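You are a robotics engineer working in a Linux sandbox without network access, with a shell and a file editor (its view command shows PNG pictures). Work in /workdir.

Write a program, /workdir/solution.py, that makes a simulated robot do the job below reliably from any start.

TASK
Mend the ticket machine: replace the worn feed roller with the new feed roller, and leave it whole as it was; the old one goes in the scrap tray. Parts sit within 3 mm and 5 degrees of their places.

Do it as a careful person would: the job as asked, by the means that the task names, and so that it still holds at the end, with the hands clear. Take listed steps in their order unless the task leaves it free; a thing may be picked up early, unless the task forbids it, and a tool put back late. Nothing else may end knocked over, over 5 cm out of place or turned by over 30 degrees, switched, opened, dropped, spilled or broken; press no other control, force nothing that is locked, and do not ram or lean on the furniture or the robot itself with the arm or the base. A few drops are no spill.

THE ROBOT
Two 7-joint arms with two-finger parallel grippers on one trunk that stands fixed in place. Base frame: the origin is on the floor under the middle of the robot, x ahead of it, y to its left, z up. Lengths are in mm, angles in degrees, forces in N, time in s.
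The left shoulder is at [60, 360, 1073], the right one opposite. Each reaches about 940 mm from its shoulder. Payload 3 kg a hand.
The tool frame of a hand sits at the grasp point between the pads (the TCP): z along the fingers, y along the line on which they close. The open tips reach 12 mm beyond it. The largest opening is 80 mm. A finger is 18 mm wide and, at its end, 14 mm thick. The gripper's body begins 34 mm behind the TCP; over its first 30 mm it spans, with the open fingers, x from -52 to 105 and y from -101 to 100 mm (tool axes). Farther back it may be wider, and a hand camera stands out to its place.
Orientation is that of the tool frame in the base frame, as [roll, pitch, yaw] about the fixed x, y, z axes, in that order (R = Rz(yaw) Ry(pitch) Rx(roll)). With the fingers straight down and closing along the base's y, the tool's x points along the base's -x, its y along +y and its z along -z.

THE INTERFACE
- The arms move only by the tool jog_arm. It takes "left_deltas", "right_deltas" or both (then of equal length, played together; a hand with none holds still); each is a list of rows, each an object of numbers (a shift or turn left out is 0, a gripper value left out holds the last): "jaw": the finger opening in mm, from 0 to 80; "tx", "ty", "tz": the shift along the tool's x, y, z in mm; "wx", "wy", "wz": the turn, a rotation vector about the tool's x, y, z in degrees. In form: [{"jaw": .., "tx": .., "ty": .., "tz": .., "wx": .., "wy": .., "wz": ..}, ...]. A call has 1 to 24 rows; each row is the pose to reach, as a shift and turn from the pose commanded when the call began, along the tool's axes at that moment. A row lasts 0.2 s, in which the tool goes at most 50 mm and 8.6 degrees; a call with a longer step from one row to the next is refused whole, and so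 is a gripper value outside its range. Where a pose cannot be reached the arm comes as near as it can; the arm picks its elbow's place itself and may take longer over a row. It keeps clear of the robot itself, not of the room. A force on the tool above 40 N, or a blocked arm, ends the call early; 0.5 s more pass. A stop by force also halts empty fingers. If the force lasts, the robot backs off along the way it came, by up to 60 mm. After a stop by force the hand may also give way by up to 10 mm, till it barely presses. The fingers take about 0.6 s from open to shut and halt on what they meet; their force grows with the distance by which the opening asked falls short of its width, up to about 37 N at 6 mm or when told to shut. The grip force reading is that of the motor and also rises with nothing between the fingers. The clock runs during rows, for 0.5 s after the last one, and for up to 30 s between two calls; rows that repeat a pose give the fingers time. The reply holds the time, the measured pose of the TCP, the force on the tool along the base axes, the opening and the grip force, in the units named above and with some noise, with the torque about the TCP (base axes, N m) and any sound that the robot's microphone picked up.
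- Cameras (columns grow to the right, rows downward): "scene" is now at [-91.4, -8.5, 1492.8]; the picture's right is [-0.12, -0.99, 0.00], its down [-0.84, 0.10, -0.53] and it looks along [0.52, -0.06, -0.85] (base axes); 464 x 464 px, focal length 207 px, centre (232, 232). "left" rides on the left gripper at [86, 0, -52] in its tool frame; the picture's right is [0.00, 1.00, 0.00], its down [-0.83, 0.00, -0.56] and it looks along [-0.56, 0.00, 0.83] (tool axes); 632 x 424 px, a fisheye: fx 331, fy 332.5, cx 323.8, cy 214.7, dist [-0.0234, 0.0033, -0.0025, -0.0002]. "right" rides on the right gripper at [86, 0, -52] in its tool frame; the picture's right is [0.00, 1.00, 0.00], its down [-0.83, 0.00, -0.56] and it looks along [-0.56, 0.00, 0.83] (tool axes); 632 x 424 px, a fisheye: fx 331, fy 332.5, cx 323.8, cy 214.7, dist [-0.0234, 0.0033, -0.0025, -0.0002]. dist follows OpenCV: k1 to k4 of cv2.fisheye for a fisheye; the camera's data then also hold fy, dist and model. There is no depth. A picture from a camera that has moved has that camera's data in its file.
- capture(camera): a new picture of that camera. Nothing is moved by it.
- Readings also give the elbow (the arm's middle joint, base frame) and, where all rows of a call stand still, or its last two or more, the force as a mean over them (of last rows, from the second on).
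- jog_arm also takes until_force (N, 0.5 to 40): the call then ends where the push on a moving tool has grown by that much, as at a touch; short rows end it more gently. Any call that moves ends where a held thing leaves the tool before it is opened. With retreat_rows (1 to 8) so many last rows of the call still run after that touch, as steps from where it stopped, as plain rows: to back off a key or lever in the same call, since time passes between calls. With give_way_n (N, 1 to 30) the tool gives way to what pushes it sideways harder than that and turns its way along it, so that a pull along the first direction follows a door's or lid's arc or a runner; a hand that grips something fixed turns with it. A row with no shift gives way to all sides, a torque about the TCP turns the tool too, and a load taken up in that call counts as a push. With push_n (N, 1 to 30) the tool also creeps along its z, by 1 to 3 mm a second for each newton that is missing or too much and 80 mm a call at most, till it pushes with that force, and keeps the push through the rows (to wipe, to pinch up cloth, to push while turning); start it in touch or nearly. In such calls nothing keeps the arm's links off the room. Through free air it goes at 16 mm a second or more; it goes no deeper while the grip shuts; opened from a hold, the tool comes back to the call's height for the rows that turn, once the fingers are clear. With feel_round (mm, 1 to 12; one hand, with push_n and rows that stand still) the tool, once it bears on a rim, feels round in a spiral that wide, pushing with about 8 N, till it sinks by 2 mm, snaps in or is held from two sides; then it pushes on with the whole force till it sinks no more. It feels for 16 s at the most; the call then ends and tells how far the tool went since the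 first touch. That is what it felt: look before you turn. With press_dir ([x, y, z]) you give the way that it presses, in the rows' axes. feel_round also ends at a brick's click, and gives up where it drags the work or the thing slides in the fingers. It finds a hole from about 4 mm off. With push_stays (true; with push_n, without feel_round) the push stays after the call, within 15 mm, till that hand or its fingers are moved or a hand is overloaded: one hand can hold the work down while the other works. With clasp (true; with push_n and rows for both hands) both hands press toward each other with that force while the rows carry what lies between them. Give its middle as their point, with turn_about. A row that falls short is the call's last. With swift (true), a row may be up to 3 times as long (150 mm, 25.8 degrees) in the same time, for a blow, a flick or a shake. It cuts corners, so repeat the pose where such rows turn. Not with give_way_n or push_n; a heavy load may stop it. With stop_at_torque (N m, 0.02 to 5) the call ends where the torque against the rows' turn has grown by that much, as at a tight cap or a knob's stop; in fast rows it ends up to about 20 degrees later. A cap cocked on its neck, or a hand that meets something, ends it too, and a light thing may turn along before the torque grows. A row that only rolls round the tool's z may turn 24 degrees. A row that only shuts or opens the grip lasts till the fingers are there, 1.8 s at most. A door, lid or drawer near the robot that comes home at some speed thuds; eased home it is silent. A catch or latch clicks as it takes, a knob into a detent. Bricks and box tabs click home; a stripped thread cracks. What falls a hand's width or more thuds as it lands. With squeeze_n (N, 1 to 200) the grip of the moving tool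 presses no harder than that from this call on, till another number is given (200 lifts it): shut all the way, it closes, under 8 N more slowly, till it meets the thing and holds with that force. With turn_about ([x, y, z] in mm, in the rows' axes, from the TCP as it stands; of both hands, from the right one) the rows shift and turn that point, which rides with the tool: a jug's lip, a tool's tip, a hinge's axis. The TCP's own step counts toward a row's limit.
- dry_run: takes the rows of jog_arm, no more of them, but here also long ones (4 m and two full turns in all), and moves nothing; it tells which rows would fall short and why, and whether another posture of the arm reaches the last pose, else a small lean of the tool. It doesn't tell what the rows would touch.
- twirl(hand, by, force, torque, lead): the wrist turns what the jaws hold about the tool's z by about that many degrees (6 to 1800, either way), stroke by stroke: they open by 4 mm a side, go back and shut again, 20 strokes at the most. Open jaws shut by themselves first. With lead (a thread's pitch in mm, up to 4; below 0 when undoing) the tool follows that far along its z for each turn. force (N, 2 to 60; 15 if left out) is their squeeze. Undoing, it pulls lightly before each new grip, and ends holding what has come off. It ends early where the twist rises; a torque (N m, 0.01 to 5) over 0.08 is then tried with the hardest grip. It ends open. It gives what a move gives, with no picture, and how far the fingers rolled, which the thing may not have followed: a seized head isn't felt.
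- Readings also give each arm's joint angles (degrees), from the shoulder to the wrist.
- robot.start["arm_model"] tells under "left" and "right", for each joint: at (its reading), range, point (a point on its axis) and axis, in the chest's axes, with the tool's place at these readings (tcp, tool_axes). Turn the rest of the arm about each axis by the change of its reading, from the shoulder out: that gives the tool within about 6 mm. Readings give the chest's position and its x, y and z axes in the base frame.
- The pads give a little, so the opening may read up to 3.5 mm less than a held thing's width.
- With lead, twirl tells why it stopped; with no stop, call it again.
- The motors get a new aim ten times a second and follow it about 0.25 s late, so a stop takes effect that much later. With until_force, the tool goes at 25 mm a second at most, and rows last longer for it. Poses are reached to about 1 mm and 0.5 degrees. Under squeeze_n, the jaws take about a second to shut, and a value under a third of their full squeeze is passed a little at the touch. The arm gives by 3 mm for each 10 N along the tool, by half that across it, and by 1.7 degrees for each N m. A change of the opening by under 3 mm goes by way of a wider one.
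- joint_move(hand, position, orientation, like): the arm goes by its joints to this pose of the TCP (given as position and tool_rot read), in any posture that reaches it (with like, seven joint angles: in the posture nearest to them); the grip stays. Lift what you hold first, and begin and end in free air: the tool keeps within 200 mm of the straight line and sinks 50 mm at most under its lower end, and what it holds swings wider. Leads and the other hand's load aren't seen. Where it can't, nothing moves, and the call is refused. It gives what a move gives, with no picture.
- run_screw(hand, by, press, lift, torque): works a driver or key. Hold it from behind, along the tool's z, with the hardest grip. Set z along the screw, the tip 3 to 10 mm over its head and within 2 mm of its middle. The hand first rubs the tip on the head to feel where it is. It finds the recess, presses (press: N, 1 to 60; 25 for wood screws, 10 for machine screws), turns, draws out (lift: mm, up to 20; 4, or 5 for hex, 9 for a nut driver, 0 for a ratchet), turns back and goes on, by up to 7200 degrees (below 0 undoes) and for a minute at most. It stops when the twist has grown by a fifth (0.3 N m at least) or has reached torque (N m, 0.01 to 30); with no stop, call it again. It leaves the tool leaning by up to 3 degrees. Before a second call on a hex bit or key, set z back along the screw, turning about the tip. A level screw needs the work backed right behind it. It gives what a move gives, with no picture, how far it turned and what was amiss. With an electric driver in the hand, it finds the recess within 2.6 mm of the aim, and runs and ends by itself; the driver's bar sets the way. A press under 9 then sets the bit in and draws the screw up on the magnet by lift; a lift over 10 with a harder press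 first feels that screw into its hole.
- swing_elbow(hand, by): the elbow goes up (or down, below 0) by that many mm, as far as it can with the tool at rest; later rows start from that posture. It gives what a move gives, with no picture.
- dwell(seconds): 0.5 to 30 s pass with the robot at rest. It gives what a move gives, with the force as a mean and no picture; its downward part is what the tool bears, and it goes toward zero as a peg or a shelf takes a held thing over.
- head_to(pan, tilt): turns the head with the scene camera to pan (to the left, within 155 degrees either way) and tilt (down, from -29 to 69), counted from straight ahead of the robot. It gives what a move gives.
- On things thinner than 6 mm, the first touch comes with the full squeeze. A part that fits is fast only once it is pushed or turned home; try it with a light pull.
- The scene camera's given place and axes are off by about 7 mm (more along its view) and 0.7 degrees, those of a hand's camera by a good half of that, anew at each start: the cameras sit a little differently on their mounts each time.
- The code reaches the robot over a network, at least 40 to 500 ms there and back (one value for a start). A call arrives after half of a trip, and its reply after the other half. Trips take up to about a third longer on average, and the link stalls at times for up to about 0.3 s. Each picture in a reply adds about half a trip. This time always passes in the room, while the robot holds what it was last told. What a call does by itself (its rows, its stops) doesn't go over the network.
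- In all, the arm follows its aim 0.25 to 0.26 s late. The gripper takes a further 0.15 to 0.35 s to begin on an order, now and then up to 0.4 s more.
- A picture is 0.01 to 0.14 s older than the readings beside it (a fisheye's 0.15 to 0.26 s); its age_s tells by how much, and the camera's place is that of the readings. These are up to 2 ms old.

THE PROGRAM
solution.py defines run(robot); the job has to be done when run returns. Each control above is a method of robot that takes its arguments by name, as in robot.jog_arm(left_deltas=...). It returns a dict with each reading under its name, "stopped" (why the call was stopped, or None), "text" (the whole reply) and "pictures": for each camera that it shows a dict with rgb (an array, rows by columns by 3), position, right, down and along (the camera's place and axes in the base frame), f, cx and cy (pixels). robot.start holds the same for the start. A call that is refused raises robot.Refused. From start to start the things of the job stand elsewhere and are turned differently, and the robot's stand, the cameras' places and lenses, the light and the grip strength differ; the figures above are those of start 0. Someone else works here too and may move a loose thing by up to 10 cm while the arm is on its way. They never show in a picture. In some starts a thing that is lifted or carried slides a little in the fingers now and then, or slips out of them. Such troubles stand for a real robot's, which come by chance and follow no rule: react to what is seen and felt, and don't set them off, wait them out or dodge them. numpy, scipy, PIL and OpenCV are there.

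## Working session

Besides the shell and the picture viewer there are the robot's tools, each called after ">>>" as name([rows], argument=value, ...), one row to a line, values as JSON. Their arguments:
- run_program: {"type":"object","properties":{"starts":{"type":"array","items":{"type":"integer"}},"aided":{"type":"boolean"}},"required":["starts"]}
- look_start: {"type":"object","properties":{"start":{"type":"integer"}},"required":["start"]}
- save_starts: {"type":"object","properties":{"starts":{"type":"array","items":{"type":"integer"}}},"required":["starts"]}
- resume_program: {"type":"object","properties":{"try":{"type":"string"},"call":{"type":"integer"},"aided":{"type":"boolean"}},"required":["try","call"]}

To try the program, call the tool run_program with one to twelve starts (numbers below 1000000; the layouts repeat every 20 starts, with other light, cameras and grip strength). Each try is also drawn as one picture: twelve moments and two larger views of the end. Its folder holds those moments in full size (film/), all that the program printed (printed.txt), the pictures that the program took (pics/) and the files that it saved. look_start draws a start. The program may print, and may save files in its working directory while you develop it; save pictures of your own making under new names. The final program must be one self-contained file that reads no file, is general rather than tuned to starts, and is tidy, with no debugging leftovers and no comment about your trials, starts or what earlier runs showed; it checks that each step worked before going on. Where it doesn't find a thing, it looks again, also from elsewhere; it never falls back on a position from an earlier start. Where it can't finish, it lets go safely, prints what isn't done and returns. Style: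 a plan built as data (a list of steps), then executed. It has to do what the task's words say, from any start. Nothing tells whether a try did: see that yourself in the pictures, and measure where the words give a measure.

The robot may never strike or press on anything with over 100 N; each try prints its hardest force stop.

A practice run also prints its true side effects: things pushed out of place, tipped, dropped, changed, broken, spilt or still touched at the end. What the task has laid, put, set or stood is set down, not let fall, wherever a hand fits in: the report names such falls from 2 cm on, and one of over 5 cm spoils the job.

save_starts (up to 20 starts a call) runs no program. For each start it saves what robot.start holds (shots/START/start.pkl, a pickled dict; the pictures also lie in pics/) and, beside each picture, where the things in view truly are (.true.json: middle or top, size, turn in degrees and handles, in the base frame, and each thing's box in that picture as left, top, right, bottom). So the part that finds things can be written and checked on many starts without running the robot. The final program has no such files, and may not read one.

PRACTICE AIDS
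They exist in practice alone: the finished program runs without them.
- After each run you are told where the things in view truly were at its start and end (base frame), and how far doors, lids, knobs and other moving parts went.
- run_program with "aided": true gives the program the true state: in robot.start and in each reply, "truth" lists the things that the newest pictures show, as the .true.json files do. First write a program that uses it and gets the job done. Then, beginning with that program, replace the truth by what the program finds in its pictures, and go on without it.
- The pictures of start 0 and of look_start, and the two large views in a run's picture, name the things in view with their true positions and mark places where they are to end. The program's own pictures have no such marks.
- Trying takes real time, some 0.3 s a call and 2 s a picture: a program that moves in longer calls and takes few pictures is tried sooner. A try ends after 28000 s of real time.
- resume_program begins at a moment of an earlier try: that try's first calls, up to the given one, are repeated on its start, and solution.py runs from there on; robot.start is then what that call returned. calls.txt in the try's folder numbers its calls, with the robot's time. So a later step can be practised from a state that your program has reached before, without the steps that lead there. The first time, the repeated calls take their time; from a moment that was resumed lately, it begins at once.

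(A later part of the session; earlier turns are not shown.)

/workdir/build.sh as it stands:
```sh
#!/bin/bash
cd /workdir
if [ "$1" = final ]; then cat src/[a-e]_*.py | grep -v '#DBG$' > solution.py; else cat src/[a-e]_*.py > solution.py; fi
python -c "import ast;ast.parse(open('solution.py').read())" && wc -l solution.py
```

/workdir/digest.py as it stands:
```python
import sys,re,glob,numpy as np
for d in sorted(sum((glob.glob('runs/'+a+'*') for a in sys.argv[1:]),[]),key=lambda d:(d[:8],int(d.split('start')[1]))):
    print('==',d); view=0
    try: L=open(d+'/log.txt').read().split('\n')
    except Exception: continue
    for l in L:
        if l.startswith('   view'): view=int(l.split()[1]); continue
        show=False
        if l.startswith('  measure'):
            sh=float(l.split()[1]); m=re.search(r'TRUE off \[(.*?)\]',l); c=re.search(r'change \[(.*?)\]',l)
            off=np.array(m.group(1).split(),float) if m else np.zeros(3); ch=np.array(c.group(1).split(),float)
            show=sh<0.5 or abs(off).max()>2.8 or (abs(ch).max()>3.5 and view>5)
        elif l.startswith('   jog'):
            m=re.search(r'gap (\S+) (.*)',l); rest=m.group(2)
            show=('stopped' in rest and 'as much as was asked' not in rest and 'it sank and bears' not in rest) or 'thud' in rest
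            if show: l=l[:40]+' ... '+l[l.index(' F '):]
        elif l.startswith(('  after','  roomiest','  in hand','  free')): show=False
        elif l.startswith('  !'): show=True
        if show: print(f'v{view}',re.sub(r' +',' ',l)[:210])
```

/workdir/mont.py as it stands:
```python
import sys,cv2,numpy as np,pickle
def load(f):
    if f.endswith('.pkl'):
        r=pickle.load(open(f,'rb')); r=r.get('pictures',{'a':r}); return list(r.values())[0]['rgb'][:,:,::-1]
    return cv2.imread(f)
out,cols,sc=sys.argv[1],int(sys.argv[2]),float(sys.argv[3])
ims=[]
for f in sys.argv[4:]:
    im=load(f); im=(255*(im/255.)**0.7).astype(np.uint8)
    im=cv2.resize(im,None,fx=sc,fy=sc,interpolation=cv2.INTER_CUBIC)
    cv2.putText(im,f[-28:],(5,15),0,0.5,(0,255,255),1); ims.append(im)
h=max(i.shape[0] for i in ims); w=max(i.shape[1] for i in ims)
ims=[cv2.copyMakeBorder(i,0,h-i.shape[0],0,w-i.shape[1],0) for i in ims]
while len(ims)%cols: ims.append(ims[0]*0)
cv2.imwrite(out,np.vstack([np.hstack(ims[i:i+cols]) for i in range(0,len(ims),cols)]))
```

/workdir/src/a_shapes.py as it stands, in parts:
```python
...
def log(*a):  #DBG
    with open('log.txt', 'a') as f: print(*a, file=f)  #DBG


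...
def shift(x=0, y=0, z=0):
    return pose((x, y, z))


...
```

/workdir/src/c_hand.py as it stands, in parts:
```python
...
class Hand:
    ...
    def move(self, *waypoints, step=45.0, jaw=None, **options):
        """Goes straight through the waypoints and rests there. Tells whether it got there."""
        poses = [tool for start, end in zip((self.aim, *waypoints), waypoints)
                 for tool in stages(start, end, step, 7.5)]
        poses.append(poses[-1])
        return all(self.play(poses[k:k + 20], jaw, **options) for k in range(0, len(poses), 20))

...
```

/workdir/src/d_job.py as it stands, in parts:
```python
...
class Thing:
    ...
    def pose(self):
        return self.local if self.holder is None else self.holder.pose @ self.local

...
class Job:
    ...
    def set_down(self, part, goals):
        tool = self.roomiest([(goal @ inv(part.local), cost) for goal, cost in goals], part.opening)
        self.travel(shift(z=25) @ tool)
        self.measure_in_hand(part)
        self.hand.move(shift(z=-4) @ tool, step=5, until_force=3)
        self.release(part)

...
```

```bash
cd /workdir; python digest.py 010; grep -h "after\|free" runs/010_start*/log.txt | tr -s ' ' | cut -c1-70 | paste - - - - | cut -c1-260
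```

```text
== runs/010_start1
== runs/010_start2
v12  jog 7 None {'until_force': 3} t 82.2 ... F [0.0, 0.1, 0.6] gap 32.5 stopped in row 7 (left hand): the force on the tool passed its limit at 40 N (the readings are from after the stop); the commanded pose is no
== runs/010_start3
== runs/010_start4
v22  measure 0.36 change [-4.46 4.76 0. -0. 0. -1.39] far side [480.8 162.8 794.2] yaw -3.7 TRUE off [-0.2 -0.2 4.2] yaw -92.0 tilt 0
== runs/010_start5
== runs/010_start6
== runs/010_start7
v25  measure 0.94 change [ 0.48 1.04 0.69 5.12 -0. 0.06] far side [ 428.8 -223.3 878.2] yaw -4.2 TRUE off [-0.2 0.7 1.2] yaw -94.0 tilt 0
== runs/010_start8
v22  measure 0.0 change [ 0. -0. 0. 0. -0. 0.] far side [483.2 109.3 790.8] yaw 3.4 TRUE off [ 4.2 -55.7 0.8] yaw -86.0 tilt 0
v23  measure 0.0 change [ 0. -0. 0. 0. -0. 0.] far side [483.2 109.3 790.8] yaw 3.4 TRUE off [ 4.2 -55.7 0.8] yaw -86.0 tilt 0
v24  measure 0.0 change [ 0. 0. -0. 0. 0. 0.] far side [482.5 109.4 813.9] yaw 3.4 TRUE off [ 3.5 -55.6 23.9] yaw -86.0 tilt 0
v25  measure 0.0 change [ 0. -0. 0. -0. -0. -0.] far side [ 509.5 -116.3 876.6] yaw 3.4 TRUE off [ 30.5 -281.3 86.6] yaw -86.0 tilt 0
 free place [497.94 260.16 780.51] 65.51319 256.0	 free place [482.21 108.16 780.51] 48.762794 225.45117	 after touch [-0.13 -0.54 -0.8 -0.13 0.1 0.11]	 after touch [-1.25 -1.21 5.34 0.01 0.1 0.01]
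 after feel [-1.54 -0.41 -0.35 0.3 0.51 0.11]	 after touch [ 0.1 0.64 5.49 -0.2 -0.29 -0.28]	 after feel [-0.55 -0.42 -0.3 1. 0.31 0.24]	 free place [475.49 208.23 780.35] 65.575195 174.96436
 free place [394.52 211.9 780.35] 64.0 254.17676	 jog 7 None {'until_force': 3} t 82.2 at [394.7 212.2 796.1] -86.4 err	 after touch [-0.3 -0.04 -0.96 -0.08 -0.1 0.17]	 after touch [-0.15 -0.04 5.24 0.09 0.2 0.16]
 after feel [-1.21 -1.02 -0.47 0.69 0.2 -0.14]	 after touch [ 0.28 0.47 5.43 0.07 0.09 -0.05]	 after feel [-0.27 -0.56 -0.18 0.57 0.09 0.05]	 free place [406.24 252.37 780.38] 65.51319 177.5752
 free place [326.05 268.28 780.38] 65.51319 256.53955	 after touch [-0.09 0.25 -0.13 -0.04 0.1 -0.12]	 after touch [-0.57 0.47 5.63 -0.04 -0.2 0.12]	 after feel [-0.73 -0.56 -0.06 0.66 -0.2 -0.18]
 after touch [ 0.78 0.77 5.56 -0.1 -0. 0.25]	 after feel [-1.33 -0.7 -0.64 -0.11 0.1 0.14]	 free place [400.58 129.51 780.31] 65.51319 257.5132	 free place [484.33 157.77 780.31] 65.51319 184.0
 after touch [ 0.85 0.62 4.85 -0.25 -0.1 0.08]	 after feel [-0.79 -0.37 -0.62 0.02 -0.2 0.63]	 after touch [-0.64 -1.32 6.41 0.08 0.25 -0.12]	 after feel [-0.01 0.04 0.21 0.88 0.23 0.69]
 after touch [ 1.43 -0.37 5.2 0.25 0. -0.24]	 after feel [-1.73 -0.6 -0.42 0.55 -0.2 0.07]	 free place [499.77 197.02 780.57] 65.575195 248.0	 free place [587.38 196.99 780.57] 67.93799 160.7876
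 after touch [ 2.06 -0.15 9.94 -0.24 0.2 0.04]	 after feel [ 0.01 -0.58 -1.02 -0.2 -0.7 0.74]	 after touch [ 0.38 0.31 5.32 0.25 0. -0.1 ]	 after feel [-1.09 -1.18 -0.39 0.64 -0.2 -0.29]
 after touch [-0.2 -0.42 5.15 -0.01 0. -0.24]	 after feel [-0.92 -1.42 -0.36 0.99 -0.1 -0.03]	 free place [411.51 135.38 780.55] 65.51319 250.36287	 free place [494.38 156.08 780.55] 66.36279 189.5752
 after touch [-0.36 -0.03 -0.63 -0.2 -0.2 0.01]	 after touch [-0.51 0.11 5.22 0.15 -0.1 0.34]	 after feel [-1.11 -0.5 -0.38 0.25 0.1 0.14]	 after touch [ 0.91 -0.22 5.27 0.23 -0.28 -0.09]
 after feel [-0.94 -1.61 -0.42 0.23 -0.08 0.01]	 free place [390.49 27.32 780.69] 59.15039 219.81396	 free place [397.87 127.11 780.69] 64.78759 255.87599	 after touch [ 2.57 0.63 10.11 0.09 0. -0.03]
 after feel [-1.2 1.65 -0.44 -0.29 -0.1 -1.8 ]	 after touch [ 0.67 1.22 6.55 -0.09 -0.07 0.12]	 after feel [-0.68 0.53 0.55 0.01 -0.07 0.12]	 after touch [ 0.52 -0.44 5.28 0.24 0. -0.01]
 after feel [-0.99 -1.41 -0.33 0.74 -0.1 0.19]	 free place [499.03 253.66 780.98] 65.51319 252.0	 free place [483.42 109.91 780.98] 48.762794 226.23877	 after touch [ 0.32 -0.41 0.46 -0.13 0.01 -0.22]
 after touch [ 0.18 0.07 1.75 0. 0.1 -0.25]	 after touch [ 0.61 0.38 5.29 0.02 -0.01 0.12]	 after feel [-0.57 -1.13 -0.31 0.22 -0. 0.12]	
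```

```bash
cd /workdir; sh(){ awk "/view $2\$/,/view $3\$/" runs/$1/log.txt | tr -s ' ' | cut -c1-200; }; sh 010_start4 11 13; echo; sh 010_start7 23 25; echo; sh 010_start8 21 22; python mont.py a.png 3 0.8 runs/010_start4/v12.pkl runs/010_start4/v22.pkl runs/010_start7/v25.pkl runs/010_start8/v16.pkl runs/010_start8/v20.pkl runs/010_start8/v22.pkl
python - <<'E'
import pickle,glob
for s in (4,8):
  for f in sorted(glob.glob(f'/workdir/runs/010_start{s}/v*.pkl'))[10:24]:
    r=pickle.load(open(f,'rb')); print(s,f[-7:-4],r['time'],[t['centre'] for t in r['truth'] if 'clip' in t['name']])
E
```

```text
 view 11
 measure 0.97 change [-0. 0.38 0.13 -0.47 -0. -0.13] far side [ 426.6 -200.4 869.4] yaw -2.2 TRUE off [-0.4 -0.4 0.4] yaw -92.0 tilt 0
 free place [484.33 157.77 780.31] 65.51319 184.0
 roomiest 5.0 4.1
 jog 20 None {} t 76.5 at [483.9 157.5 819.1] -91.9 err [-1.04 -0.63 2.55 0.1 0.17 0.1 ] F [-0.2, -0.5, 0.0] gap 32.7 
 jog 2 None {} t 77.8 at [484.7 158.9 820.9] -91.8 err [ 0.36 0.13 0.73 -0. -0.33 -0. ] F [0.5, 0.1, -0.8] gap 32.7 
 view 12
 measure 1.0 change [-0.01 -0.05 0.11 -0.05 -0. -0.11] far side [484.5 158. 814.7] yaw -2.3 TRUE off [-0.5 0. -0.3] yaw -92.0 tilt 1
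 jog 7 None {'until_force': 3} t 80.8 at [485.3 158.6 800.4] -91.8 err [-0.03 0.77 -7.76 0.1 -0.33 -0. ] F [1.0, 0.2, 0.1] gap 32.0 stopped in row 7 (left hand): the force on the tool changed by as mu
 jog 4 50 {} t 82.9 at [485.3 158.7 800.4] -91.8 err [ 0.1 -0. -0. 0. -0. 0. ] F [0.0, 0.2, 0.4] gap 50.0 
 jog 4 None {} t 84.5 at [484.7 158.7 836.2] -91.8 err [ 0.02 -0.6 -0.8 -0.1 0. -0. ] F [0.0, -0.6, -0.3] gap 50.0 
scrap ['worn']
 roomiest 2.5 2.6
 jog 19 50 {} t 90.5 at [ 428.4 -149.5 875.9] -92.0 err [0.73 0.29 0.42 0.2 0.09 0.12] F [0.1, 0.2, 0.2] gap 50.0 
 view 13

 view 23
 measure 1.0 change [ 0.01 -0.85 0.26 0.77 -0. 0.28] far side [398. 127.8 790.4] yaw -2.5 TRUE off [-1. -0.2 0.4] yaw -93.0 tilt 0
 jog 8 None {} t 180.4 at [397.8 129.2 818. ] -92.7 err [ 0.48 -1.01 1.94 0.02 -0.02 -0.09] F [-0.2, -0.7, -0.4] gap 32.8 
 view 24
 measure 1.0 change [-0. 0.17 0.09 -0.26 0. -0. ] far side [396.8 128.4 812.3] yaw -2.4 TRUE off [-1.2 -0.6 0.3] yaw -93.0 tilt 0
 jog 20 None {} t 186.5 at [ 428.5 -223.3 884.3] -94.6 err [-0.17 -1.92 -1.95 -0.1 -0.31 0.07] F [0.5, 0.8, -0.2] gap 32.8 
 jog 1 None {} t 187.6 at [ 429.2 -223.6 883.2] -94.6 err [-0.41 -1.2 -0.85 -0.2 0.19 0.07] F [0.4, 0.4, 0.3] gap 32.8 
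 view 25

 view 21
 measure 0.71 change [ 0. 0.37 0. 0. 0. -0.07] ticket machine [542. -63.8 825. ] yaw 3.3 TRUE off [-0. 0.2 1. ] yaw -86.0 tilt 0
fit_in ['far side']
 roomiest 5.0 3.3
 jog 11 75 {} t 137.7 at [483.2 110.1 837.4] -86.8 err [ 0.83 0.01 -1.06 -0.3 0.4 0.16] F [0.3, 0.1, -0.3] gap 74.6 
 view 22
4 v10 67.0 [[401.0, 131.0, 790.0], [427.0, -200.0, 846.0]]
4 v11 70.2 [[401.0, 131.0, 790.0], [427.0, -200.0, 869.0]]
4 v12 77.8 [[401.0, 131.0, 790.0], [485.0, 158.0, 815.0]]
4 v13 90.5 [[401.0, 131.0, 790.0], [481.0, 163.0, 790.0]]
4 v14 98.2 [[401.0, 131.0, 790.0], [481.0, 163.0, 790.0]]
4 v15 101.3 [[401.0, 131.0, 790.0], [481.0, 163.0, 790.0]]
4 v16 106.7 [[401.0, 131.0, 790.0], [481.0, 163.0, 790.0]]
4 v17 122.8 [[401.0, 131.0, 790.0], [481.0, 163.0, 790.0]]
4 v18 130.2 [[401.0, 131.0, 790.0], [481.0, 163.0, 790.0]]
4 v19 133.5 [[401.0, 131.0, 790.0], [481.0, 163.0, 790.0]]
4 v20 140.3 [[401.0, 131.0, 790.0], [481.0, 163.0, 790.0]]
4 v21 166.8 [[401.0, 131.0, 790.0], [481.0, 163.0, 790.0]]
4 v22 173.2 [[401.0, 131.0, 790.0], [481.0, 163.0, 790.0]]
4 v23 179.8 [[401.0, 131.0, 790.0], [480.0, 163.0, 791.0]]
8 v10 63.0 [[499.0, 253.0, 790.0], [510.0, -116.0, 846.0]]
8 v11 65.6 [[499.0, 253.0, 790.0], [510.0, -116.0, 870.0]]
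8 v12 70.3 [[499.0, 253.0, 790.0], [482.0, 109.0, 815.0]]
8 v13 80.5 [[499.0, 253.0, 790.0], [483.0, 109.0, 790.0]]
8 v14 87.5 [[499.0, 253.0, 790.0], [483.0, 109.0, 790.0]]
8 v15 90.1 [[499.0, 253.0, 790.0], [483.0, 109.0, 790.0]]
8 v16 95.8 [[499.0, 253.0, 790.0], [483.0, 109.0, 790.0]]
8 v17 109.9 [[499.0, 253.0, 790.0], [483.0, 109.0, 790.0]]
8 v18 116.5 [[499.0, 253.0, 790.0], [483.0, 109.0, 790.0]]
8 v19 119.3 [[499.0, 253.0, 790.0], [483.0, 109.0, 790.0]]
8 v20 125.2 [[499.0, 253.0, 790.0], [483.0, 109.0, 790.0]]
8 v21 133.7 [[499.0, 253.0, 790.0], [483.0, 109.0, 790.0]]
8 v22 137.7 [[499.0, 253.0, 790.0], [479.0, 165.0, 790.0]]
8 v23 143.2 [[499.0, 253.0, 790.0], [479.0, 165.0, 790.0]]
```

View /workdir/a.png

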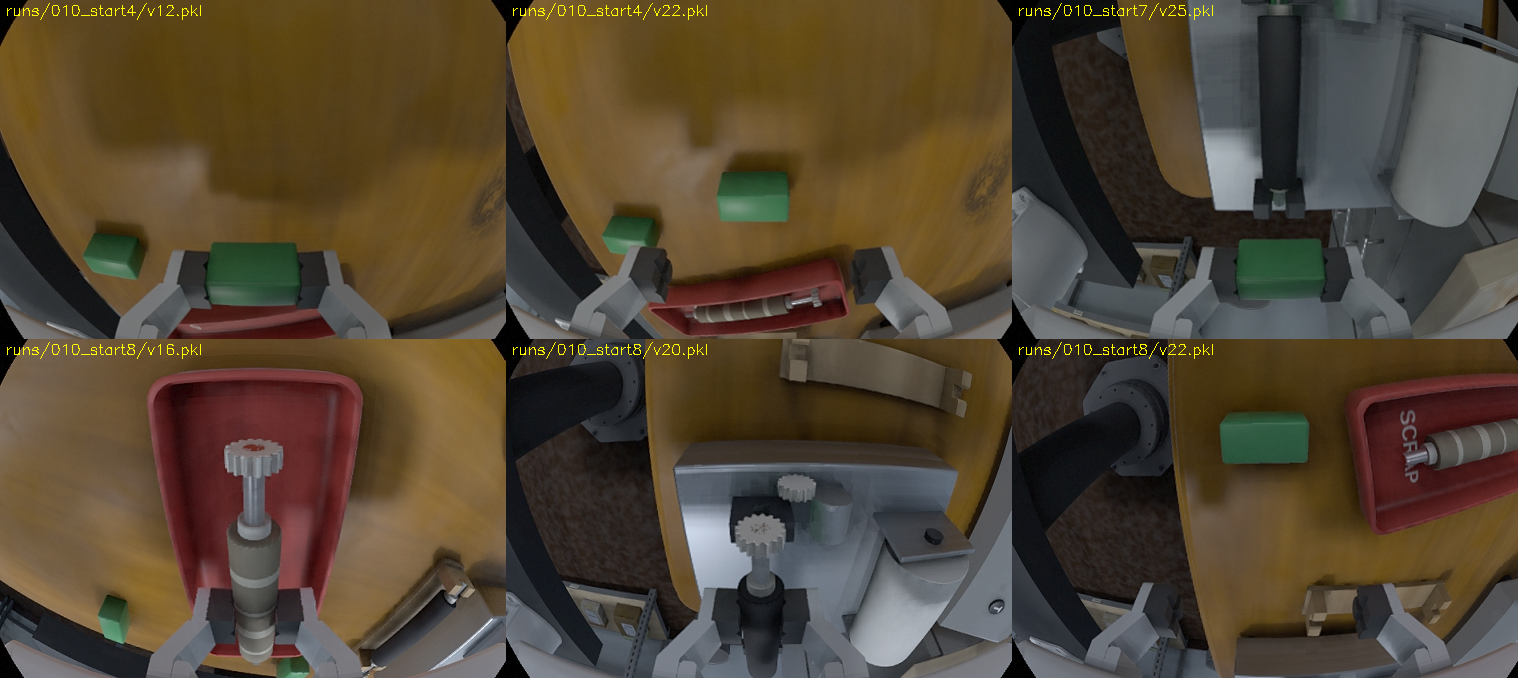

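```bash
cd /workdir; python - <<'E'
s=open('src/d_job.py').read()
s=s.replace("""        self.hand.move(shift(z=-4) @ tool, step=5, until_force=3)
""","""        self.hand.move(shift(z=4) @ tool, step=5, until_force=3)
        self.hand.move(shift(z=-3) @ tool, step=0.7, until_force=2)
        log('  down', part.pose[2, 3] - self.desk - part.height, self.hand.gap)  #DBG
""")
open('src/d_job.py','w').write(s)
E
./build.sh
```

```text
768 solution.py
```

>>> run_program(starts=[9,10,11,12,13,14,15,16,17,18,19], aided=true)

```text
start 9: the program ran to its end; ended at 205 s after 106 calls; force stops 1, the hardest at 40 N; side effects: none; picture: runs/011_start9/film.png
truly, at the start (base frame, mm): ticket machine middle [492.0, 35.0, 824.0], turned -95.0 degrees; new feed roller middle [462.0, 154.0, 799.0], turned -90.0 degrees; bearing clip middle [462.0, 87.0, 846.0], turned -95.0 degrees; bearing clip middle [453.0, -11.0, 846.0], turned -95.0 degrees; worn feed roller middle [457.0, 43.0, 831.0], turned -5.0 degrees; kiosk scrap top [462.0, 245.0, 784.0], turned -80.0 degrees; rubber stamp middle [710.0, -210.0, 909.0], turned -80.0 degrees; parcel scale tare button middle [626.0, 0.0, 844.0], slid to -0.0 (shut 0.0, open 2.0); ink pad middle [730.0, -350.0, 878.0], turned -90.0 degrees; scrap tray middle [462.0, 245.0, 791.0], turned -80.0 degrees; parcel scale middle [745.0, 60.0, 970.0], turned -90.0 degrees; stapler arm middle [970.0, -272.0, 911.0], turned to -0.0 degrees (shut 0.0, open 9.0); marker pen middle [650.0, -520.0, 879.0], turned -20.0 degrees; stapler middle [970.0, -270.0, 886.0], turned -75.0 degrees
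truly, at the end (base frame, mm): ticket machine middle [490.0, 35.0, 824.0], turned -95.0 degrees; new feed roller middle [456.0, 44.0, 831.0], turned 175.0 degrees; bearing clip middle [397.0, 332.0, 790.0], turned -109.0 degrees; bearing clip middle [400.0, 357.0, 788.0], turned 44.0 degrees; worn feed roller middle [462.0, 246.0, 792.0], turned 100.0 degrees; kiosk scrap top [462.0, 246.0, 784.0], turned -80.0 degrees; parcel scale tare button middle [626.0, 0.0, 844.0], slid to -0.0 (shut 0.0, open 2.0); scrap tray middle [462.0, 246.0, 791.0], turned -80.0 degrees; parcel scale middle [745.0, 60.0, 970.0], turned -90.0 degrees; marker pen middle [650.0, -520.0, 879.0], turned -20.0 degrees; rubber stamp middle [710.0, -210.0, 909.0], turned -80.0 degrees; ink pad middle [730.0, -350.0, 878.0], turned -90.0 degrees
truly, parts that move: parcel scale tare button slides from 0 (shut) to 2 (open) mm: -0 at the start, -0 to -0 on the way, -0 at the end; stapler arm turns from 0 (shut) to 9 (open) degrees: -0 at the start, -0 to -0 on the way, -0 at the end

start 10: the program ran to its end; ended at 200 s after 105 calls; force stops 0; side effects: none; picture: runs/011_start10/film.png
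truly, at the start (base frame, mm): ticket machine middle [529.0, 38.0, 824.0], turned -92.0 degrees; new feed roller middle [512.0, 154.0, 799.0], turned -90.0 degrees; bearing clip middle [496.0, 89.0, 846.0], turned -92.0 degrees; bearing clip middle [492.0, -10.0, 846.0], turned -92.0 degrees; worn feed roller middle [494.0, 45.0, 831.0], turned -164.0 degrees; kiosk scrap top [488.0, 235.0, 784.0], turned -100.0 degrees; rubber stamp middle [760.0, -210.0, 909.0], turned -80.0 degrees; ink pad middle [780.0, -350.0, 878.0], turned -90.0 degrees; parcel scale tare button middle [676.0, 0.0, 844.0], slid to -0.0 (shut 0.0, open 2.0); scrap tray middle [488.0, 235.0, 791.0], turned -100.0 degrees; parcel scale middle [795.0, 60.0, 970.0], turned -90.0 degrees; marker pen middle [700.0, -520.0, 879.0], turned -20.0 degrees
truly, at the end (base frame, mm): ticket machine middle [528.0, 38.0, 824.0], turned -93.0 degrees; new feed roller middle [493.0, 46.0, 831.0], turned 177.0 degrees; bearing clip middle [495.0, 89.0, 846.0], turned -93.0 degrees; bearing clip middle [491.0, -10.0, 846.0], turned -92.0 degrees; worn feed roller middle [487.0, 234.0, 793.0], turned -100.0 degrees; kiosk scrap top [488.0, 235.0, 784.0], turned -100.0 degrees; scrap tray middle [488.0, 235.0, 791.0], turned -100.0 degrees; parcel scale tare button middle [676.0, 0.0, 844.0], slid to -0.0 (shut 0.0, open 2.0); parcel scale middle [795.0, 60.0, 970.0], turned -90.0 degrees; marker pen middle [700.0, -520.0, 879.0], turned -20.0 degrees; rubber stamp middle [760.0, -210.0, 909.0], turned -80.0 degrees
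truly, parts that move: parcel scale tare button slides from 0 (shut) to 2 (open) mm: -0 at the start, -0 to -0 on the way, -0 at the end

start 11: the program ran to its end; ended at 196 s after 106 calls; force stops 0; side effects: none; picture: runs/011_start11/film.png
truly, at the start (base frame, mm): ticket machine middle [458.0, -8.0, 824.0], turned -98.0 degrees; new feed roller middle [462.0, 104.0, 799.0], turned -90.0 degrees; bearing clip middle [430.0, 45.0, 846.0], turned -98.0 degrees; bearing clip middle [417.0, -53.0, 846.0], turned -98.0 degrees; worn feed roller middle [424.0, 2.0, 831.0], turned -8.0 degrees; kiosk scrap top [456.0, 215.0, 784.0], turned -83.0 degrees; rubber stamp middle [710.0, -260.0, 909.0], turned -80.0 degrees; parcel scale tare button middle [626.0, -50.0, 844.0], slid to -0.0 (shut 0.0, open 2.0); scrap tray middle [456.0, 215.0, 791.0], turned -83.0 degrees; ink pad middle [730.0, -400.0, 878.0], turned -90.0 degrees; parcel scale middle [745.0, 10.0, 970.0], turned -90.0 degrees
truly, at the end (base frame, mm): ticket machine middle [458.0, -8.0, 824.0], turned -98.0 degrees; new feed roller middle [423.0, 2.0, 831.0], turned -8.0 degrees; bearing clip middle [430.0, 46.0, 846.0], turned -98.0 degrees; bearing clip middle [416.0, -53.0, 847.0], turned -97.0 degrees; worn feed roller middle [455.0, 214.0, 792.0], turned 97.0 degrees; kiosk scrap top [456.0, 215.0, 784.0], turned -83.0 degrees; scrap tray middle [456.0, 215.0, 791.0], turned -83.0 degrees; parcel scale tare button middle [626.0, -50.0, 844.0], slid to -0.0 (shut 0.0, open 2.0); parcel scale middle [745.0, 10.0, 970.0], turned -90.0 degrees; marker pen middle [650.0, -570.0, 879.0], turned -20.0 degrees; ink pad middle [730.0, -400.0, 878.0], turned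 -90.0 degrees; rubber stamp middle [710.0, -260.0, 909.0], turned -80.0 degrees
truly, parts that move: parcel scale tare button slides from 0 (shut) to 2 (open) mm: -0 at the start, -0 to -0 on the way, -0 at the end

start 12: the program ran to its end; ended at 197 s after 102 calls; force stops 1, the hardest at 40 N; side effects: none; picture: runs/011_start12/film.png
truly, at the start (base frame, mm): ticket machine middle [415.0, 49.0, 824.0], turned -92.0 degrees; new feed roller middle [412.0, 154.0, 799.0], turned -90.0 degrees; bearing clip middle [381.0, 100.0, 846.0], turned -92.0 degrees; bearing clip middle [378.0, 1.0, 846.0], turned -92.0 degrees; worn feed roller middle [380.0, 56.0, 831.0], turned -164.0 degrees; kiosk scrap top [445.0, 227.0, 784.0], turned -90.0 degrees; rubber stamp middle [660.0, -210.0, 909.0], turned -80.0 degrees; scrap tray middle [445.0, 227.0, 791.0], turned -90.0 degrees; parcel scale tare button middle [576.0, 0.0, 844.0], slid to -0.0 (shut 0.0, open 2.0); parcel scale middle [695.0, 60.0, 970.0], turned -90.0 degrees; ink pad middle [680.0, -350.0, 878.0], turned -90.0 degrees; stapler arm middle [920.0, -272.0, 911.0], turned to -0.0 degrees (shut 0.0, open 9.0); stapler middle [920.0, -270.0, 886.0], turned -75.0 degrees
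truly, at the end (base frame, mm): ticket machine middle [414.0, 50.0, 824.0], turned -92.0 degrees; new feed roller middle [412.0, 154.0, 799.0], turned -90.0 degrees; bearing clip middle [381.0, 100.0, 846.0], turned -93.0 degrees; bearing clip middle [377.0, 2.0, 847.0], turned -93.0 degrees; worn feed roller middle [444.0, 226.0, 793.0], turned -90.0 degrees; kiosk scrap top [445.0, 227.0, 784.0], turned -90.0 degrees; scrap tray middle [445.0, 227.0, 791.0], turned -90.0 degrees; parcel scale tare button middle [576.0, 0.0, 844.0], slid to -0.0 (shut 0.0, open 2.0); parcel scale middle [695.0, 60.0, 970.0], turned -90.0 degrees; marker pen middle [600.0, -520.0, 879.0], turned -20.0 degrees; ink pad middle [680.0, -350.0, 878.0], turned -90.0 degrees; calculator middle [720.0, -620.0, 880.0], turned -98.0 degrees; rubber stamp middle [660.0, -210.0, 909.0], turned -80.0 degrees
truly, parts that move: parcel scale tare button slides from 0 (shut) to 2 (open) mm: -0 at the start, -0 to -0 on the way, -0 at the end; stapler arm turns from 0 (shut) to 9 (open) degrees: -0 at the start, -0 to -0 on the way, -0 at the end

start 13: the program ran to its end; ended at 193 s after 101 calls; force stops 0; side effects: none; picture: runs/011_start13/film.png
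truly, at the start (base frame, mm): ticket machine middle [548.0, -10.0, 824.0], turned -89.0 degrees; new feed roller middle [512.0, 104.0, 799.0], turned -90.0 degrees; bearing clip middle [512.0, 39.0, 846.0], turned -89.0 degrees; bearing clip middle [515.0, -60.0, 846.0], turned -89.0 degrees; worn feed roller middle [513.0, -6.0, 831.0], turned 1.0 degrees; kiosk scrap top [519.0, 220.0, 784.0], turned -83.0 degrees; rubber stamp middle [760.0, -260.0, 909.0], turned -80.0 degrees; ink pad middle [780.0, -400.0, 878.0], turned -90.0 degrees; parcel scale tare button middle [676.0, -50.0, 844.0], slid to -0.0 (shut 0.0, open 2.0); scrap tray middle [519.0, 220.0, 791.0], turned -83.0 degrees; parcel scale middle [795.0, 10.0, 970.0], turned -90.0 degrees; marker pen middle [700.0, -570.0, 879.0], turned -20.0 degrees; stapler arm middle [1020.0, -322.0, 911.0], turned to -0.0 degrees (shut 0.0, open 9.0)
truly, at the end (base frame, mm): ticket machine middle [549.0, -10.0, 824.0], turned -89.0 degrees; new feed roller middle [514.0, -5.0, 831.0], turned -179.0 degrees; bearing clip middle [422.0, -31.0, 788.0], turned 113.0 degrees; bearing clip middle [510.0, 39.0, 850.0], turned 98.0 degrees; worn feed roller middle [519.0, 223.0, 793.0], turned -82.0 degrees; kiosk scrap top [520.0, 220.0, 784.0], turned -83.0 degrees; parcel scale tare button middle [676.0, -50.0, 844.0], slid to -0.0 (shut 0.0, open 2.0); scrap tray middle [520.0, 220.0, 791.0], turned -83.0 degrees; parcel scale middle [795.0, 10.0, 970.0], turned -90.0 degrees; marker pen middle [700.0, -570.0, 879.0], turned -20.0 degrees; rubber stamp middle [760.0, -260.0, 909.0], turned -80.0 degrees
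truly, parts that move: parcel scale tare button slides from 0 (shut) to 2 (open) mm: -0 at the start, -0 to -0 on the way, -0 at the end; stapler arm turns from 0 (shut) to 9 (open) degrees: -0 at the start, -0 to -0 on the way, -0 at the end

start 14: the program ran to its end; ended at 209 s after 107 calls; force stops 0; side effects: none; picture: runs/011_start14/film.png
truly, at the start (base frame, mm): ticket machine middle [535.0, -1.0, 824.0], turned -97.0 degrees; new feed roller middle [562.0, 104.0, 799.0], turned -90.0 degrees; bearing clip middle [506.0, 53.0, 846.0], turned -97.0 degrees; bearing clip middle [495.0, -46.0, 846.0], turned -97.0 degrees; worn feed roller middle [501.0, 9.0, 831.0], turned -7.0 degrees; kiosk scrap top [544.0, 194.0, 784.0], turned -87.0 degrees; scrap tray middle [544.0, 194.0, 791.0], turned -87.0 degrees; parcel scale tare button middle [726.0, -50.0, 844.0], slid to -0.0 (shut 0.0, open 2.0); rubber stamp middle [810.0, -260.0, 909.0], turned -80.0 degrees; ink pad middle [830.0, -400.0, 878.0], turned -90.0 degrees
truly, at the end (base frame, mm): ticket machine middle [533.0, 1.0, 824.0], turned -95.0 degrees; new feed roller middle [498.0, 9.0, 831.0], turned -5.0 degrees; bearing clip middle [503.0, 53.0, 846.0], turned -96.0 degrees; bearing clip middle [494.0, -45.0, 846.0], turned -95.0 degrees; worn feed roller middle [543.0, 195.0, 792.0], turned 93.0 degrees; kiosk scrap top [544.0, 195.0, 784.0], turned -87.0 degrees; scrap tray middle [544.0, 195.0, 791.0], turned -87.0 degrees; parcel scale tare button middle [726.0, -50.0, 844.0], slid to -0.0 (shut 0.0, open 2.0); parcel scale middle [845.0, 10.0, 970.0], turned -90.0 degrees; marker pen middle [750.0, -570.0, 879.0], turned -20.0 degrees; rubber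 stamp middle [810.0, -260.0, 909.0], turned -80.0 degrees
truly, parts that move: parcel scale tare button slides from 0 (shut) to 2 (open) mm: -0 at the start, -0 to -0 on the way, -0 at the end

start 15: the program ran to its end; ended at 242 s after 106 calls; force stops 0; side effects: none; picture: runs/011_start15/film.png
truly, at the start (base frame, mm): ticket machine middle [486.0, -114.0, 824.0], turned -95.0 degrees; new feed roller middle [512.0, 4.0, 799.0], turned -90.0 degrees; bearing clip middle [455.0, -62.0, 846.0], turned -95.0 degrees; bearing clip middle [447.0, -161.0, 846.0], turned -95.0 degrees; worn feed roller middle [451.0, -106.0, 831.0], turned -5.0 degrees; kiosk scrap top [544.0, 118.0, 784.0], turned -77.0 degrees; rubber stamp middle [760.0, -360.0, 909.0], turned -80.0 degrees; parcel scale tare button middle [676.0, -150.0, 844.0], slid to -0.0 (shut 0.0, open 2.0); scrap tray middle [544.0, 118.0, 791.0], turned -77.0 degrees; ink pad middle [780.0, -500.0, 878.0], turned -90.0 degrees; parcel scale middle [795.0, -90.0, 970.0], turned -90.0 degrees
truly, at the end (base frame, mm): ticket machine middle [484.0, -111.0, 824.0], turned -95.0 degrees; new feed roller middle [449.0, -102.0, 831.0], turned -5.0 degrees; bearing clip middle [454.0, -58.0, 846.0], turned -96.0 degrees; bearing clip middle [444.0, -157.0, 846.0], turned -95.0 degrees; worn feed roller middle [544.0, 118.0, 792.0], turned -77.0 degrees; kiosk scrap top [544.0, 118.0, 784.0], turned -77.0 degrees; scrap tray middle [544.0, 118.0, 791.0], turned -77.0 degrees; parcel scale tare button middle [676.0, -150.0, 844.0], slid to -0.0 (shut 0.0, open 2.0); parcel scale middle [795.0, -90.0, 970.0], turned -90.0 degrees; marker pen middle [700.0, -670.0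, 879.0], turned -20.0 degrees
truly, parts that move: parcel scale tare button slides from 0 (shut) to 2 (open) mm: -0 at the start, -0 to -0 on the way, -0 at the end

start 16: the program ran to its end; ended at 187 s after 105 calls; force stops 0; side effects: none; picture: runs/011_start16/film.png
truly, at the start (base frame, mm): ticket machine middle [492.0, -67.0, 824.0], turned -83.0 degrees; new feed roller middle [512.0, 54.0, 799.0], turned -90.0 degrees; bearing clip middle [451.0, -23.0, 846.0], turned -83.0 degrees; bearing clip middle [464.0, -121.0, 846.0], turned -83.0 degrees; worn feed roller middle [456.0, -67.0, 831.0], turned 7.0 degrees; kiosk scrap top [548.0, 189.0, 784.0], turned 90.0 degrees; rubber stamp middle [760.0, -310.0, 909.0], turned -80.0 degrees; scrap tray middle [548.0, 189.0, 791.0], turned 90.0 degrees; ink pad middle [780.0, -450.0, 878.0], turned -90.0 degrees; parcel scale tare button middle [676.0, -100.0, 844.0], slid to -0.0 (shut 0.0, open 2.0); marker pen middle [700.0, -620.0, 879.0], turned -20.0 degrees; parcel scale middle [795.0, -40.0, 970.0], turned -90.0 degrees
truly, at the end (base frame, mm): ticket machine middle [492.0, -67.0, 824.0], turned -83.0 degrees; new feed roller middle [456.0, -66.0, 831.0], turned 7.0 degrees; bearing clip middle [451.0, -23.0, 846.0], turned -83.0 degrees; bearing clip middle [464.0, -121.0, 846.0], turned -82.0 degrees; worn feed roller middle [546.0, 191.0, 793.0], turned 90.0 degrees; kiosk scrap top [548.0, 190.0, 784.0], turned 90.0 degrees; scrap tray middle [548.0, 190.0, 791.0], turned 90.0 degrees; parcel scale tare button middle [676.0, -100.0, 844.0], slid to -0.0 (shut 0.0, open 2.0); parcel scale middle [795.0, -40.0, 970.0], turned -90.0 degrees; marker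 pen middle [700.0, -620.0, 879.0], turned -20.0 degrees; rubber stamp middle [760.0, -310.0, 909.0], turned -80.0 degrees
truly, parts that move: parcel scale tare button slides from 0 (shut) to 2 (open) mm: -0 at the start, -0 to -0 on the way, -0 at the end

start 17: the program ran to its end; ended at 213 s after 109 calls; force stops 0; side effects: none; picture: runs/011_start17/film.png
truly, at the start (base frame, mm): ticket machine middle [339.0, -171.0, 824.0], turned -88.0 degrees; new feed roller middle [362.0, -46.0, 799.0], turned -90.0 degrees; bearing clip middle [302.0, -123.0, 846.0], turned -88.0 degrees; bearing clip middle [306.0, -222.0, 846.0], turned -88.0 degrees; worn feed roller middle [303.0, -167.0, 831.0], turned 2.0 degrees; kiosk scrap top [382.0, 50.0, 784.0], turned -77.0 degrees; parcel scale middle [645.0, -140.0, 970.0], turned -90.0 degrees; rubber stamp middle [610.0, -410.0, 909.0], turned -80.0 degrees; parcel scale tare button middle [526.0, -200.0, 844.0], slid to -0.0 (shut 0.0, open 2.0); ink pad middle [630.0, -550.0, 878.0], turned -90.0 degrees; scrap tray middle [382.0, 50.0, 791.0], turned -77.0 degrees; marker pen middle [550.0, -720.0, 879.0], turned -20.0 degrees; label printer plug middle [1070.0, -120.0, 940.0], turned -90.0 degrees
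truly, at the end (base frame, mm): ticket machine middle [339.0, -169.0, 824.0], turned -89.0 degrees; new feed roller middle [303.0, -163.0, 831.0], turned 1.0 degrees; bearing clip middle [302.0, -120.0, 846.0], turned -89.0 degrees; bearing clip middle [305.0, -219.0, 846.0], turned -88.0 degrees; worn feed roller middle [382.0, 50.0, 792.0], turned -77.0 degrees; kiosk scrap top [382.0, 50.0, 784.0], turned -77.0 degrees; scrap tray middle [382.0, 50.0, 791.0], turned -77.0 degrees; parcel scale tare button middle [526.0, -200.0, 844.0], slid to -0.0 (shut 0.0, open 2.0); parcel scale middle [645.0, -140.0, 970.0], turned -90.0 degrees; rubber stamp middle [610.0, -410.0, 909.0], turned -80.0 degrees; ink pad middle [630.0, -550.0, 878.0], turned -90.0 degrees; marker pen middle [550.0, -720.0, 879.0], turned -20.0 degrees
truly, parts that move: parcel scale tare button slides from 0 (shut) to 2 (open) mm: -0 at the start, -0 to -0 on the way, -0 at the end

start 18: the program ran to its end; ended at 208 s after 106 calls; force stops 0; side effects: none; picture: runs/011_start18/film.png
truly, at the start (base frame, mm): ticket machine middle [507.0, 35.0, 824.0], turned -100.0 degrees; new feed roller middle [512.0, 154.0, 799.0], turned -90.0 degrees; bearing clip middle [481.0, 90.0, 846.0], turned -100.0 degrees; bearing clip middle [464.0, -8.0, 846.0], turned -100.0 degrees; worn feed roller middle [473.0, 46.0, 831.0], turned -10.0 degrees; kiosk scrap top [539.0, 235.0, 784.0], turned -95.0 degrees; scrap tray middle [539.0, 235.0, 791.0], turned -95.0 degrees; parcel scale tare button middle [676.0, 0.0, 844.0], slid to -0.0 (shut 0.0, open 2.0); rubber stamp middle [760.0, -210.0, 909.0], turned -80.0 degrees; ink pad middle [780.0, -350.0, 878.0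], turned -90.0 degrees; parcel scale middle [795.0, 60.0, 970.0], turned -90.0 degrees
truly, at the end (base frame, mm): ticket machine middle [506.0, 35.0, 824.0], turned -100.0 degrees; new feed roller middle [473.0, 47.0, 831.0], turned 170.0 degrees; bearing clip middle [480.0, 90.0, 846.0], turned -101.0 degrees; bearing clip middle [463.0, -8.0, 846.0], turned -100.0 degrees; worn feed roller middle [537.0, 234.0, 793.0], turned 85.0 degrees; kiosk scrap top [540.0, 235.0, 784.0], turned -95.0 degrees; scrap tray middle [540.0, 235.0, 791.0], turned -95.0 degrees; parcel scale tare button middle [676.0, 0.0, 844.0], slid to -0.0 (shut 0.0, open 2.0); parcel scale middle [795.0, 60.0, 970.0], turned -90.0 degrees; marker pen middle [700.0, -520.0, 879.0], turned -20.0 degrees; rubber stamp middle [760.0, -210.0, 909.0], turned -80.0 degrees
truly, parts that move: parcel scale tare button slides from 0 (shut) to 2 (open) mm: -0 at the start, -0 to -0 on the way, -0 at the end

start 19: the program ran to its end; ended at 213 s after 107 calls; force stops 0; side effects: none; picture: runs/011_start19/film.png
truly, at the start (base frame, mm): ticket machine middle [438.0, -117.0, 824.0], turned -102.0 degrees; new feed roller middle [412.0, 4.0, 799.0], turned -90.0 degrees; bearing clip middle [413.0, -61.0, 846.0], turned -102.0 degrees; bearing clip middle [393.0, -158.0, 846.0], turned -102.0 degrees; worn feed roller middle [404.0, -104.0, 831.0], turned -12.0 degrees; kiosk scrap top [424.0, 94.0, 784.0], turned -92.0 degrees; rubber stamp middle [660.0, -360.0, 909.0], turned -80.0 degrees; scrap tray middle [424.0, 94.0, 791.0], turned -92.0 degrees; ink pad middle [680.0, -500.0, 878.0], turned -90.0 degrees; parcel scale tare button middle [576.0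, -150.0, 844.0], slid to -0.0 (shut 0.0, open 2.0); parcel scale middle [695.0, -90.0, 970.0], turned -90.0 degrees; marker pen middle [600.0, -670.0, 879.0], turned -20.0 degrees
truly, at the end (base frame, mm): ticket machine middle [438.0, -117.0, 824.0], turned -102.0 degrees; new feed roller middle [405.0, -103.0, 831.0], turned 168.0 degrees; bearing clip middle [414.0, -61.0, 846.0], turned -102.0 degrees; bearing clip middle [393.0, -158.0, 846.0], turned -102.0 degrees; worn feed roller middle [423.0, 96.0, 792.0], turned 88.0 degrees; kiosk scrap top [424.0, 94.0, 784.0], turned -92.0 degrees; scrap tray middle [424.0, 94.0, 791.0], turned -92.0 degrees; parcel scale tare button middle [576.0, -150.0, 844.0], slid to -0.0 (shut 0.0, open 2.0); parcel scale middle [695.0, -90.0, 970.0], turned -90.0 degrees; marker pen middle [600.0, -670.0, 879.0], turned -20.0 degrees; ink pad middle [680.0, -500.0, 878.0], turned -90.0 degrees; rubber stamp middle [660.0, -360.0, 909.0], turned -80.0 degrees
truly, parts that move: parcel scale tare button slides from 0 (shut) to 2 (open) mm: -0 at the start, -0 to -0 on the way, -0 at the end
```

```bash
cd /workdir; python digest.py 011 | grep -v "down"; grep -h "  down" runs/011*/log.txt | awk '{printf "%.1f/%s ",$2,$3}'
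```

```text
== runs/011_start9
v8  measure 0.0 change [-0. 0. 0. 0. -0. 0.] gear side [410.2 338.2 815.9] yaw -5.2 TRUE off [ 8.2 6.2 25.9] yaw -108.0 tilt 0
v8  jog 6 None {'until_force': 3} t 41.5 ... F [0.3, 0.2, 0.3] gap 0.1 stopped in row 1 (left hand): the held thing left the tool; the commanded pose is now the measured one 
v22  measure 0.0 change [ 0. 0. 0. 0. -0. 0.] far side [413.5 338. 810.4] yaw -5.2 TRUE off [16.5 6. 20.4] yaw -109.0 tilt 0
v23  measure 0.0 change [ 0. -0. 0. -0. -0. 0.] far side [413.5 338. 810.4] yaw -5.2 TRUE off [16.5 6. 20.4] yaw -109.0 tilt 0
v24  measure 0.0 change [ 0. 0. 0. 0. -0. 0.] far side [412.8 337.6 834.4] yaw -5.2 TRUE off [15.8 5.6 44.4] yaw -109.0 tilt 0
v25  measure 0.0 change [-0. -0. 0. -0. -0. 0.] far side [450.6 -10.9 875.9] yaw -5.4 TRUE off [ 53.6 -342.9 85.9] yaw -109.0 tilt 0
v25  jog 5 None {'push_n': 8, 'feel_round' ... F [-0.3, -0.3, 0.3] gap 13.8 stopped in row 5 (left hand): the force on the tool passed its limit at 40 N (the readings are from after the stop); the commanded pose is
v27  measure 0.0 change [-0. 0. 0. -0. -0. -0.] gear side [410.4 338.3 807.1] yaw -5.2 TRUE off [13.4 6.3 17.1] yaw -109.0 tilt 0
v28  measure 0.0 change [-0. 0. 0. -0. -0. 0.] gear side [410.4 338.3 807.1] yaw -5.2 TRUE off [13.4 6.3 17.1] yaw -109.0 tilt 0
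v29  measure 0.0 change [ 0. 0. 0. -0. 0. -0.] gear side [408.7 338.2 830.1] yaw -5.2 TRUE off [11.7 6.2 40.1] yaw -109.0 tilt 0
v30  measure 0.0 change [-0. 0. 0. 0. -0. 0.] gear side [461.6 87.6 877.6] yaw -5.6 TRUE off [ 64.6 -244.4 87.6] yaw -109.0 tilt 0
v31  measure 0.46 change [-0.74 -0.35 0. 0. 0. -0.72] ticket machine [490.5 34.9 824.6] yaw -5.4 TRUE off [ 0.5 -0.1 0.6] yaw -95.0 tilt 0
== runs/011_start10
== runs/011_start11
== runs/011_start12
v17  jog 2 25 {} t 115.7 at [409.7 155.2 8 ... F [-0.3, 0.0, 0.1] gap 49.5 stopped in row 2 (left hand): the force on the tool passed its limit at 40 N (the readings are from after the stop); the commanded pose is 
v19  measure 0.28 change [ 0.32 3.64 1.37 1.95 -0. -0.34] new roller [408.7 154.3 825.7] yaw 89.8 TRUE off [-3.3 0.3 26.7] yaw -90.0 tilt 90
v20  measure 0.21 change [-1.68 0.87 0.97 4.76 0. 0.29] new roller [377.1 56. 863.2] yaw -2.0 TRUE off [-34.9 -98. 64.2] yaw -90.0 tilt 90
v21  measure 0.48 change [-0.21 -0.04 0. 0. 0. -0.13] ticket machine [414.3 49.4 825. ] yaw -2.3 TRUE off [0.3 0.4 1. ] yaw -92.0 tilt 0
v25  measure 0.45 change [ 0.09 0.59 0. 0. 0. -0.15] ticket machine [414.4 49.9 825. ] yaw -2.4 TRUE off [0.4 0.9 1. ] yaw -92.0 tilt 0
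v28  measure 1.0 change [-0.37 -0.65 0.13 4.05 0. 0.46] gear side [358.9 326.9 791. ] yaw -1.5 TRUE off [-0.1 -0.1 1. ] yaw -91.0 tilt 0
== runs/011_start13
v22  measure 0.54 change [-1.69 0.16 -0. 0. -0. 1.05] far side [424.3 -10.2 806.7] yaw 2.8 TRUE off [ 1.3 -2.2 18.7] yaw 91.0 tilt 90
v23  measure 0.0 change [ 0. 0. 0. 0. -0. -0.] far side [424.3 -10.2 806.7] yaw 2.8 TRUE off [ 1.3 -2.2 18.7] yaw 91.0 tilt 90
v24  measure 0.0 change [ 0. -0. 0. 0. -0. -0.] far side [424.2 -9.9 829.6] yaw 2.8 TRUE off [ 1.2 -1.9 41.6] yaw 91.0 tilt 90
v25  measure 0.0 change [-0. 0. -0. -0. -0. 0.] far side [515.2 -59.8 876.4] yaw 1.2 TRUE off [ 89.2 -29.8 88.4] yaw 94.0 tilt 90
v27  measure 0.43 change [-2.18 -0.14 0. 0. -0. -5.27] gear side [423.4 -10.6 799.3] yaw -4.2 TRUE off [ 0.4 -2.6 11.3] yaw 91.0 tilt 90
v28  measure 0.16 change [-0.07 3.47 0.33 3.24 -0. 0.32] gear side [423.6 -7.1 799.6] yaw -3.9 TRUE off [ 0.6 -1.1 11.6] yaw 136.0 tilt 90
v29  measure 0.0 change [ 0. 0. 0. 0. -0. -0.] gear side [423.5 -7.2 823. ] yaw -3.9 TRUE off [ 0.5 -1.2 11. ] yaw 137.0 tilt 90
v30  measure 0.0 change [ 0. -0. 0. -0. 0. -0.] gear side [514.5 39.9 875.7] yaw 1.0 TRUE off [ 0.5 -0.1 10.7] yaw 99.0 tilt 93
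v31  measure 0.25 change [-0.07 -3.37 0. 0. 0. 2.02] ticket machine [548.5 -11.8 824.5] yaw 3.1 TRUE off [-0.5 -1.8 0.5] yaw -89.0 tilt 0
== runs/011_start14
== runs/011_start15
== runs/011_start16
== runs/011_start17
v25  measure 0.37 change [ 0. -0.04 -0.19 0.11 -0. 0.05] far side [ 304.4 -218. 874.9] yaw 1.3 TRUE off [ 1.4 -1. -0.1] yaw -89.0 tilt 0
== runs/011_start18
== runs/011_start19
v27  measure 0.41 change [-0.06 0.42 0. 0. 0. -1.59] gear side [439.3 194. 791. ] yaw -11.7 TRUE off [-5.7 2. 1. ] yaw -103.0 tilt 0
-0.1/32.4 -0.2/32.6 6.0/15.7 -0.1/32.7 0.1/32.6 4.6/15.9 -0.2/32.7 -0.2/32.3 5.2/16.1 8.8/32.4 16.3/32.6 5.7/15.9 0.1/32.6 -0.1/32.5 4.5/15.7 -0.3/32.7 0.1/32.6 5.1/15.9 -0.3/32.4 -0.5/32.5 4.2/15.7 -0.5/32.8 -0.3/32.5 4.3/15.9 -0.1/32.6 -0.1/32.6 5.0/16.1 0.7/32.3 -0.1/32.3 7.4/15.8 16.4/0.1 19.8/32.7 4.5/15.2 
```

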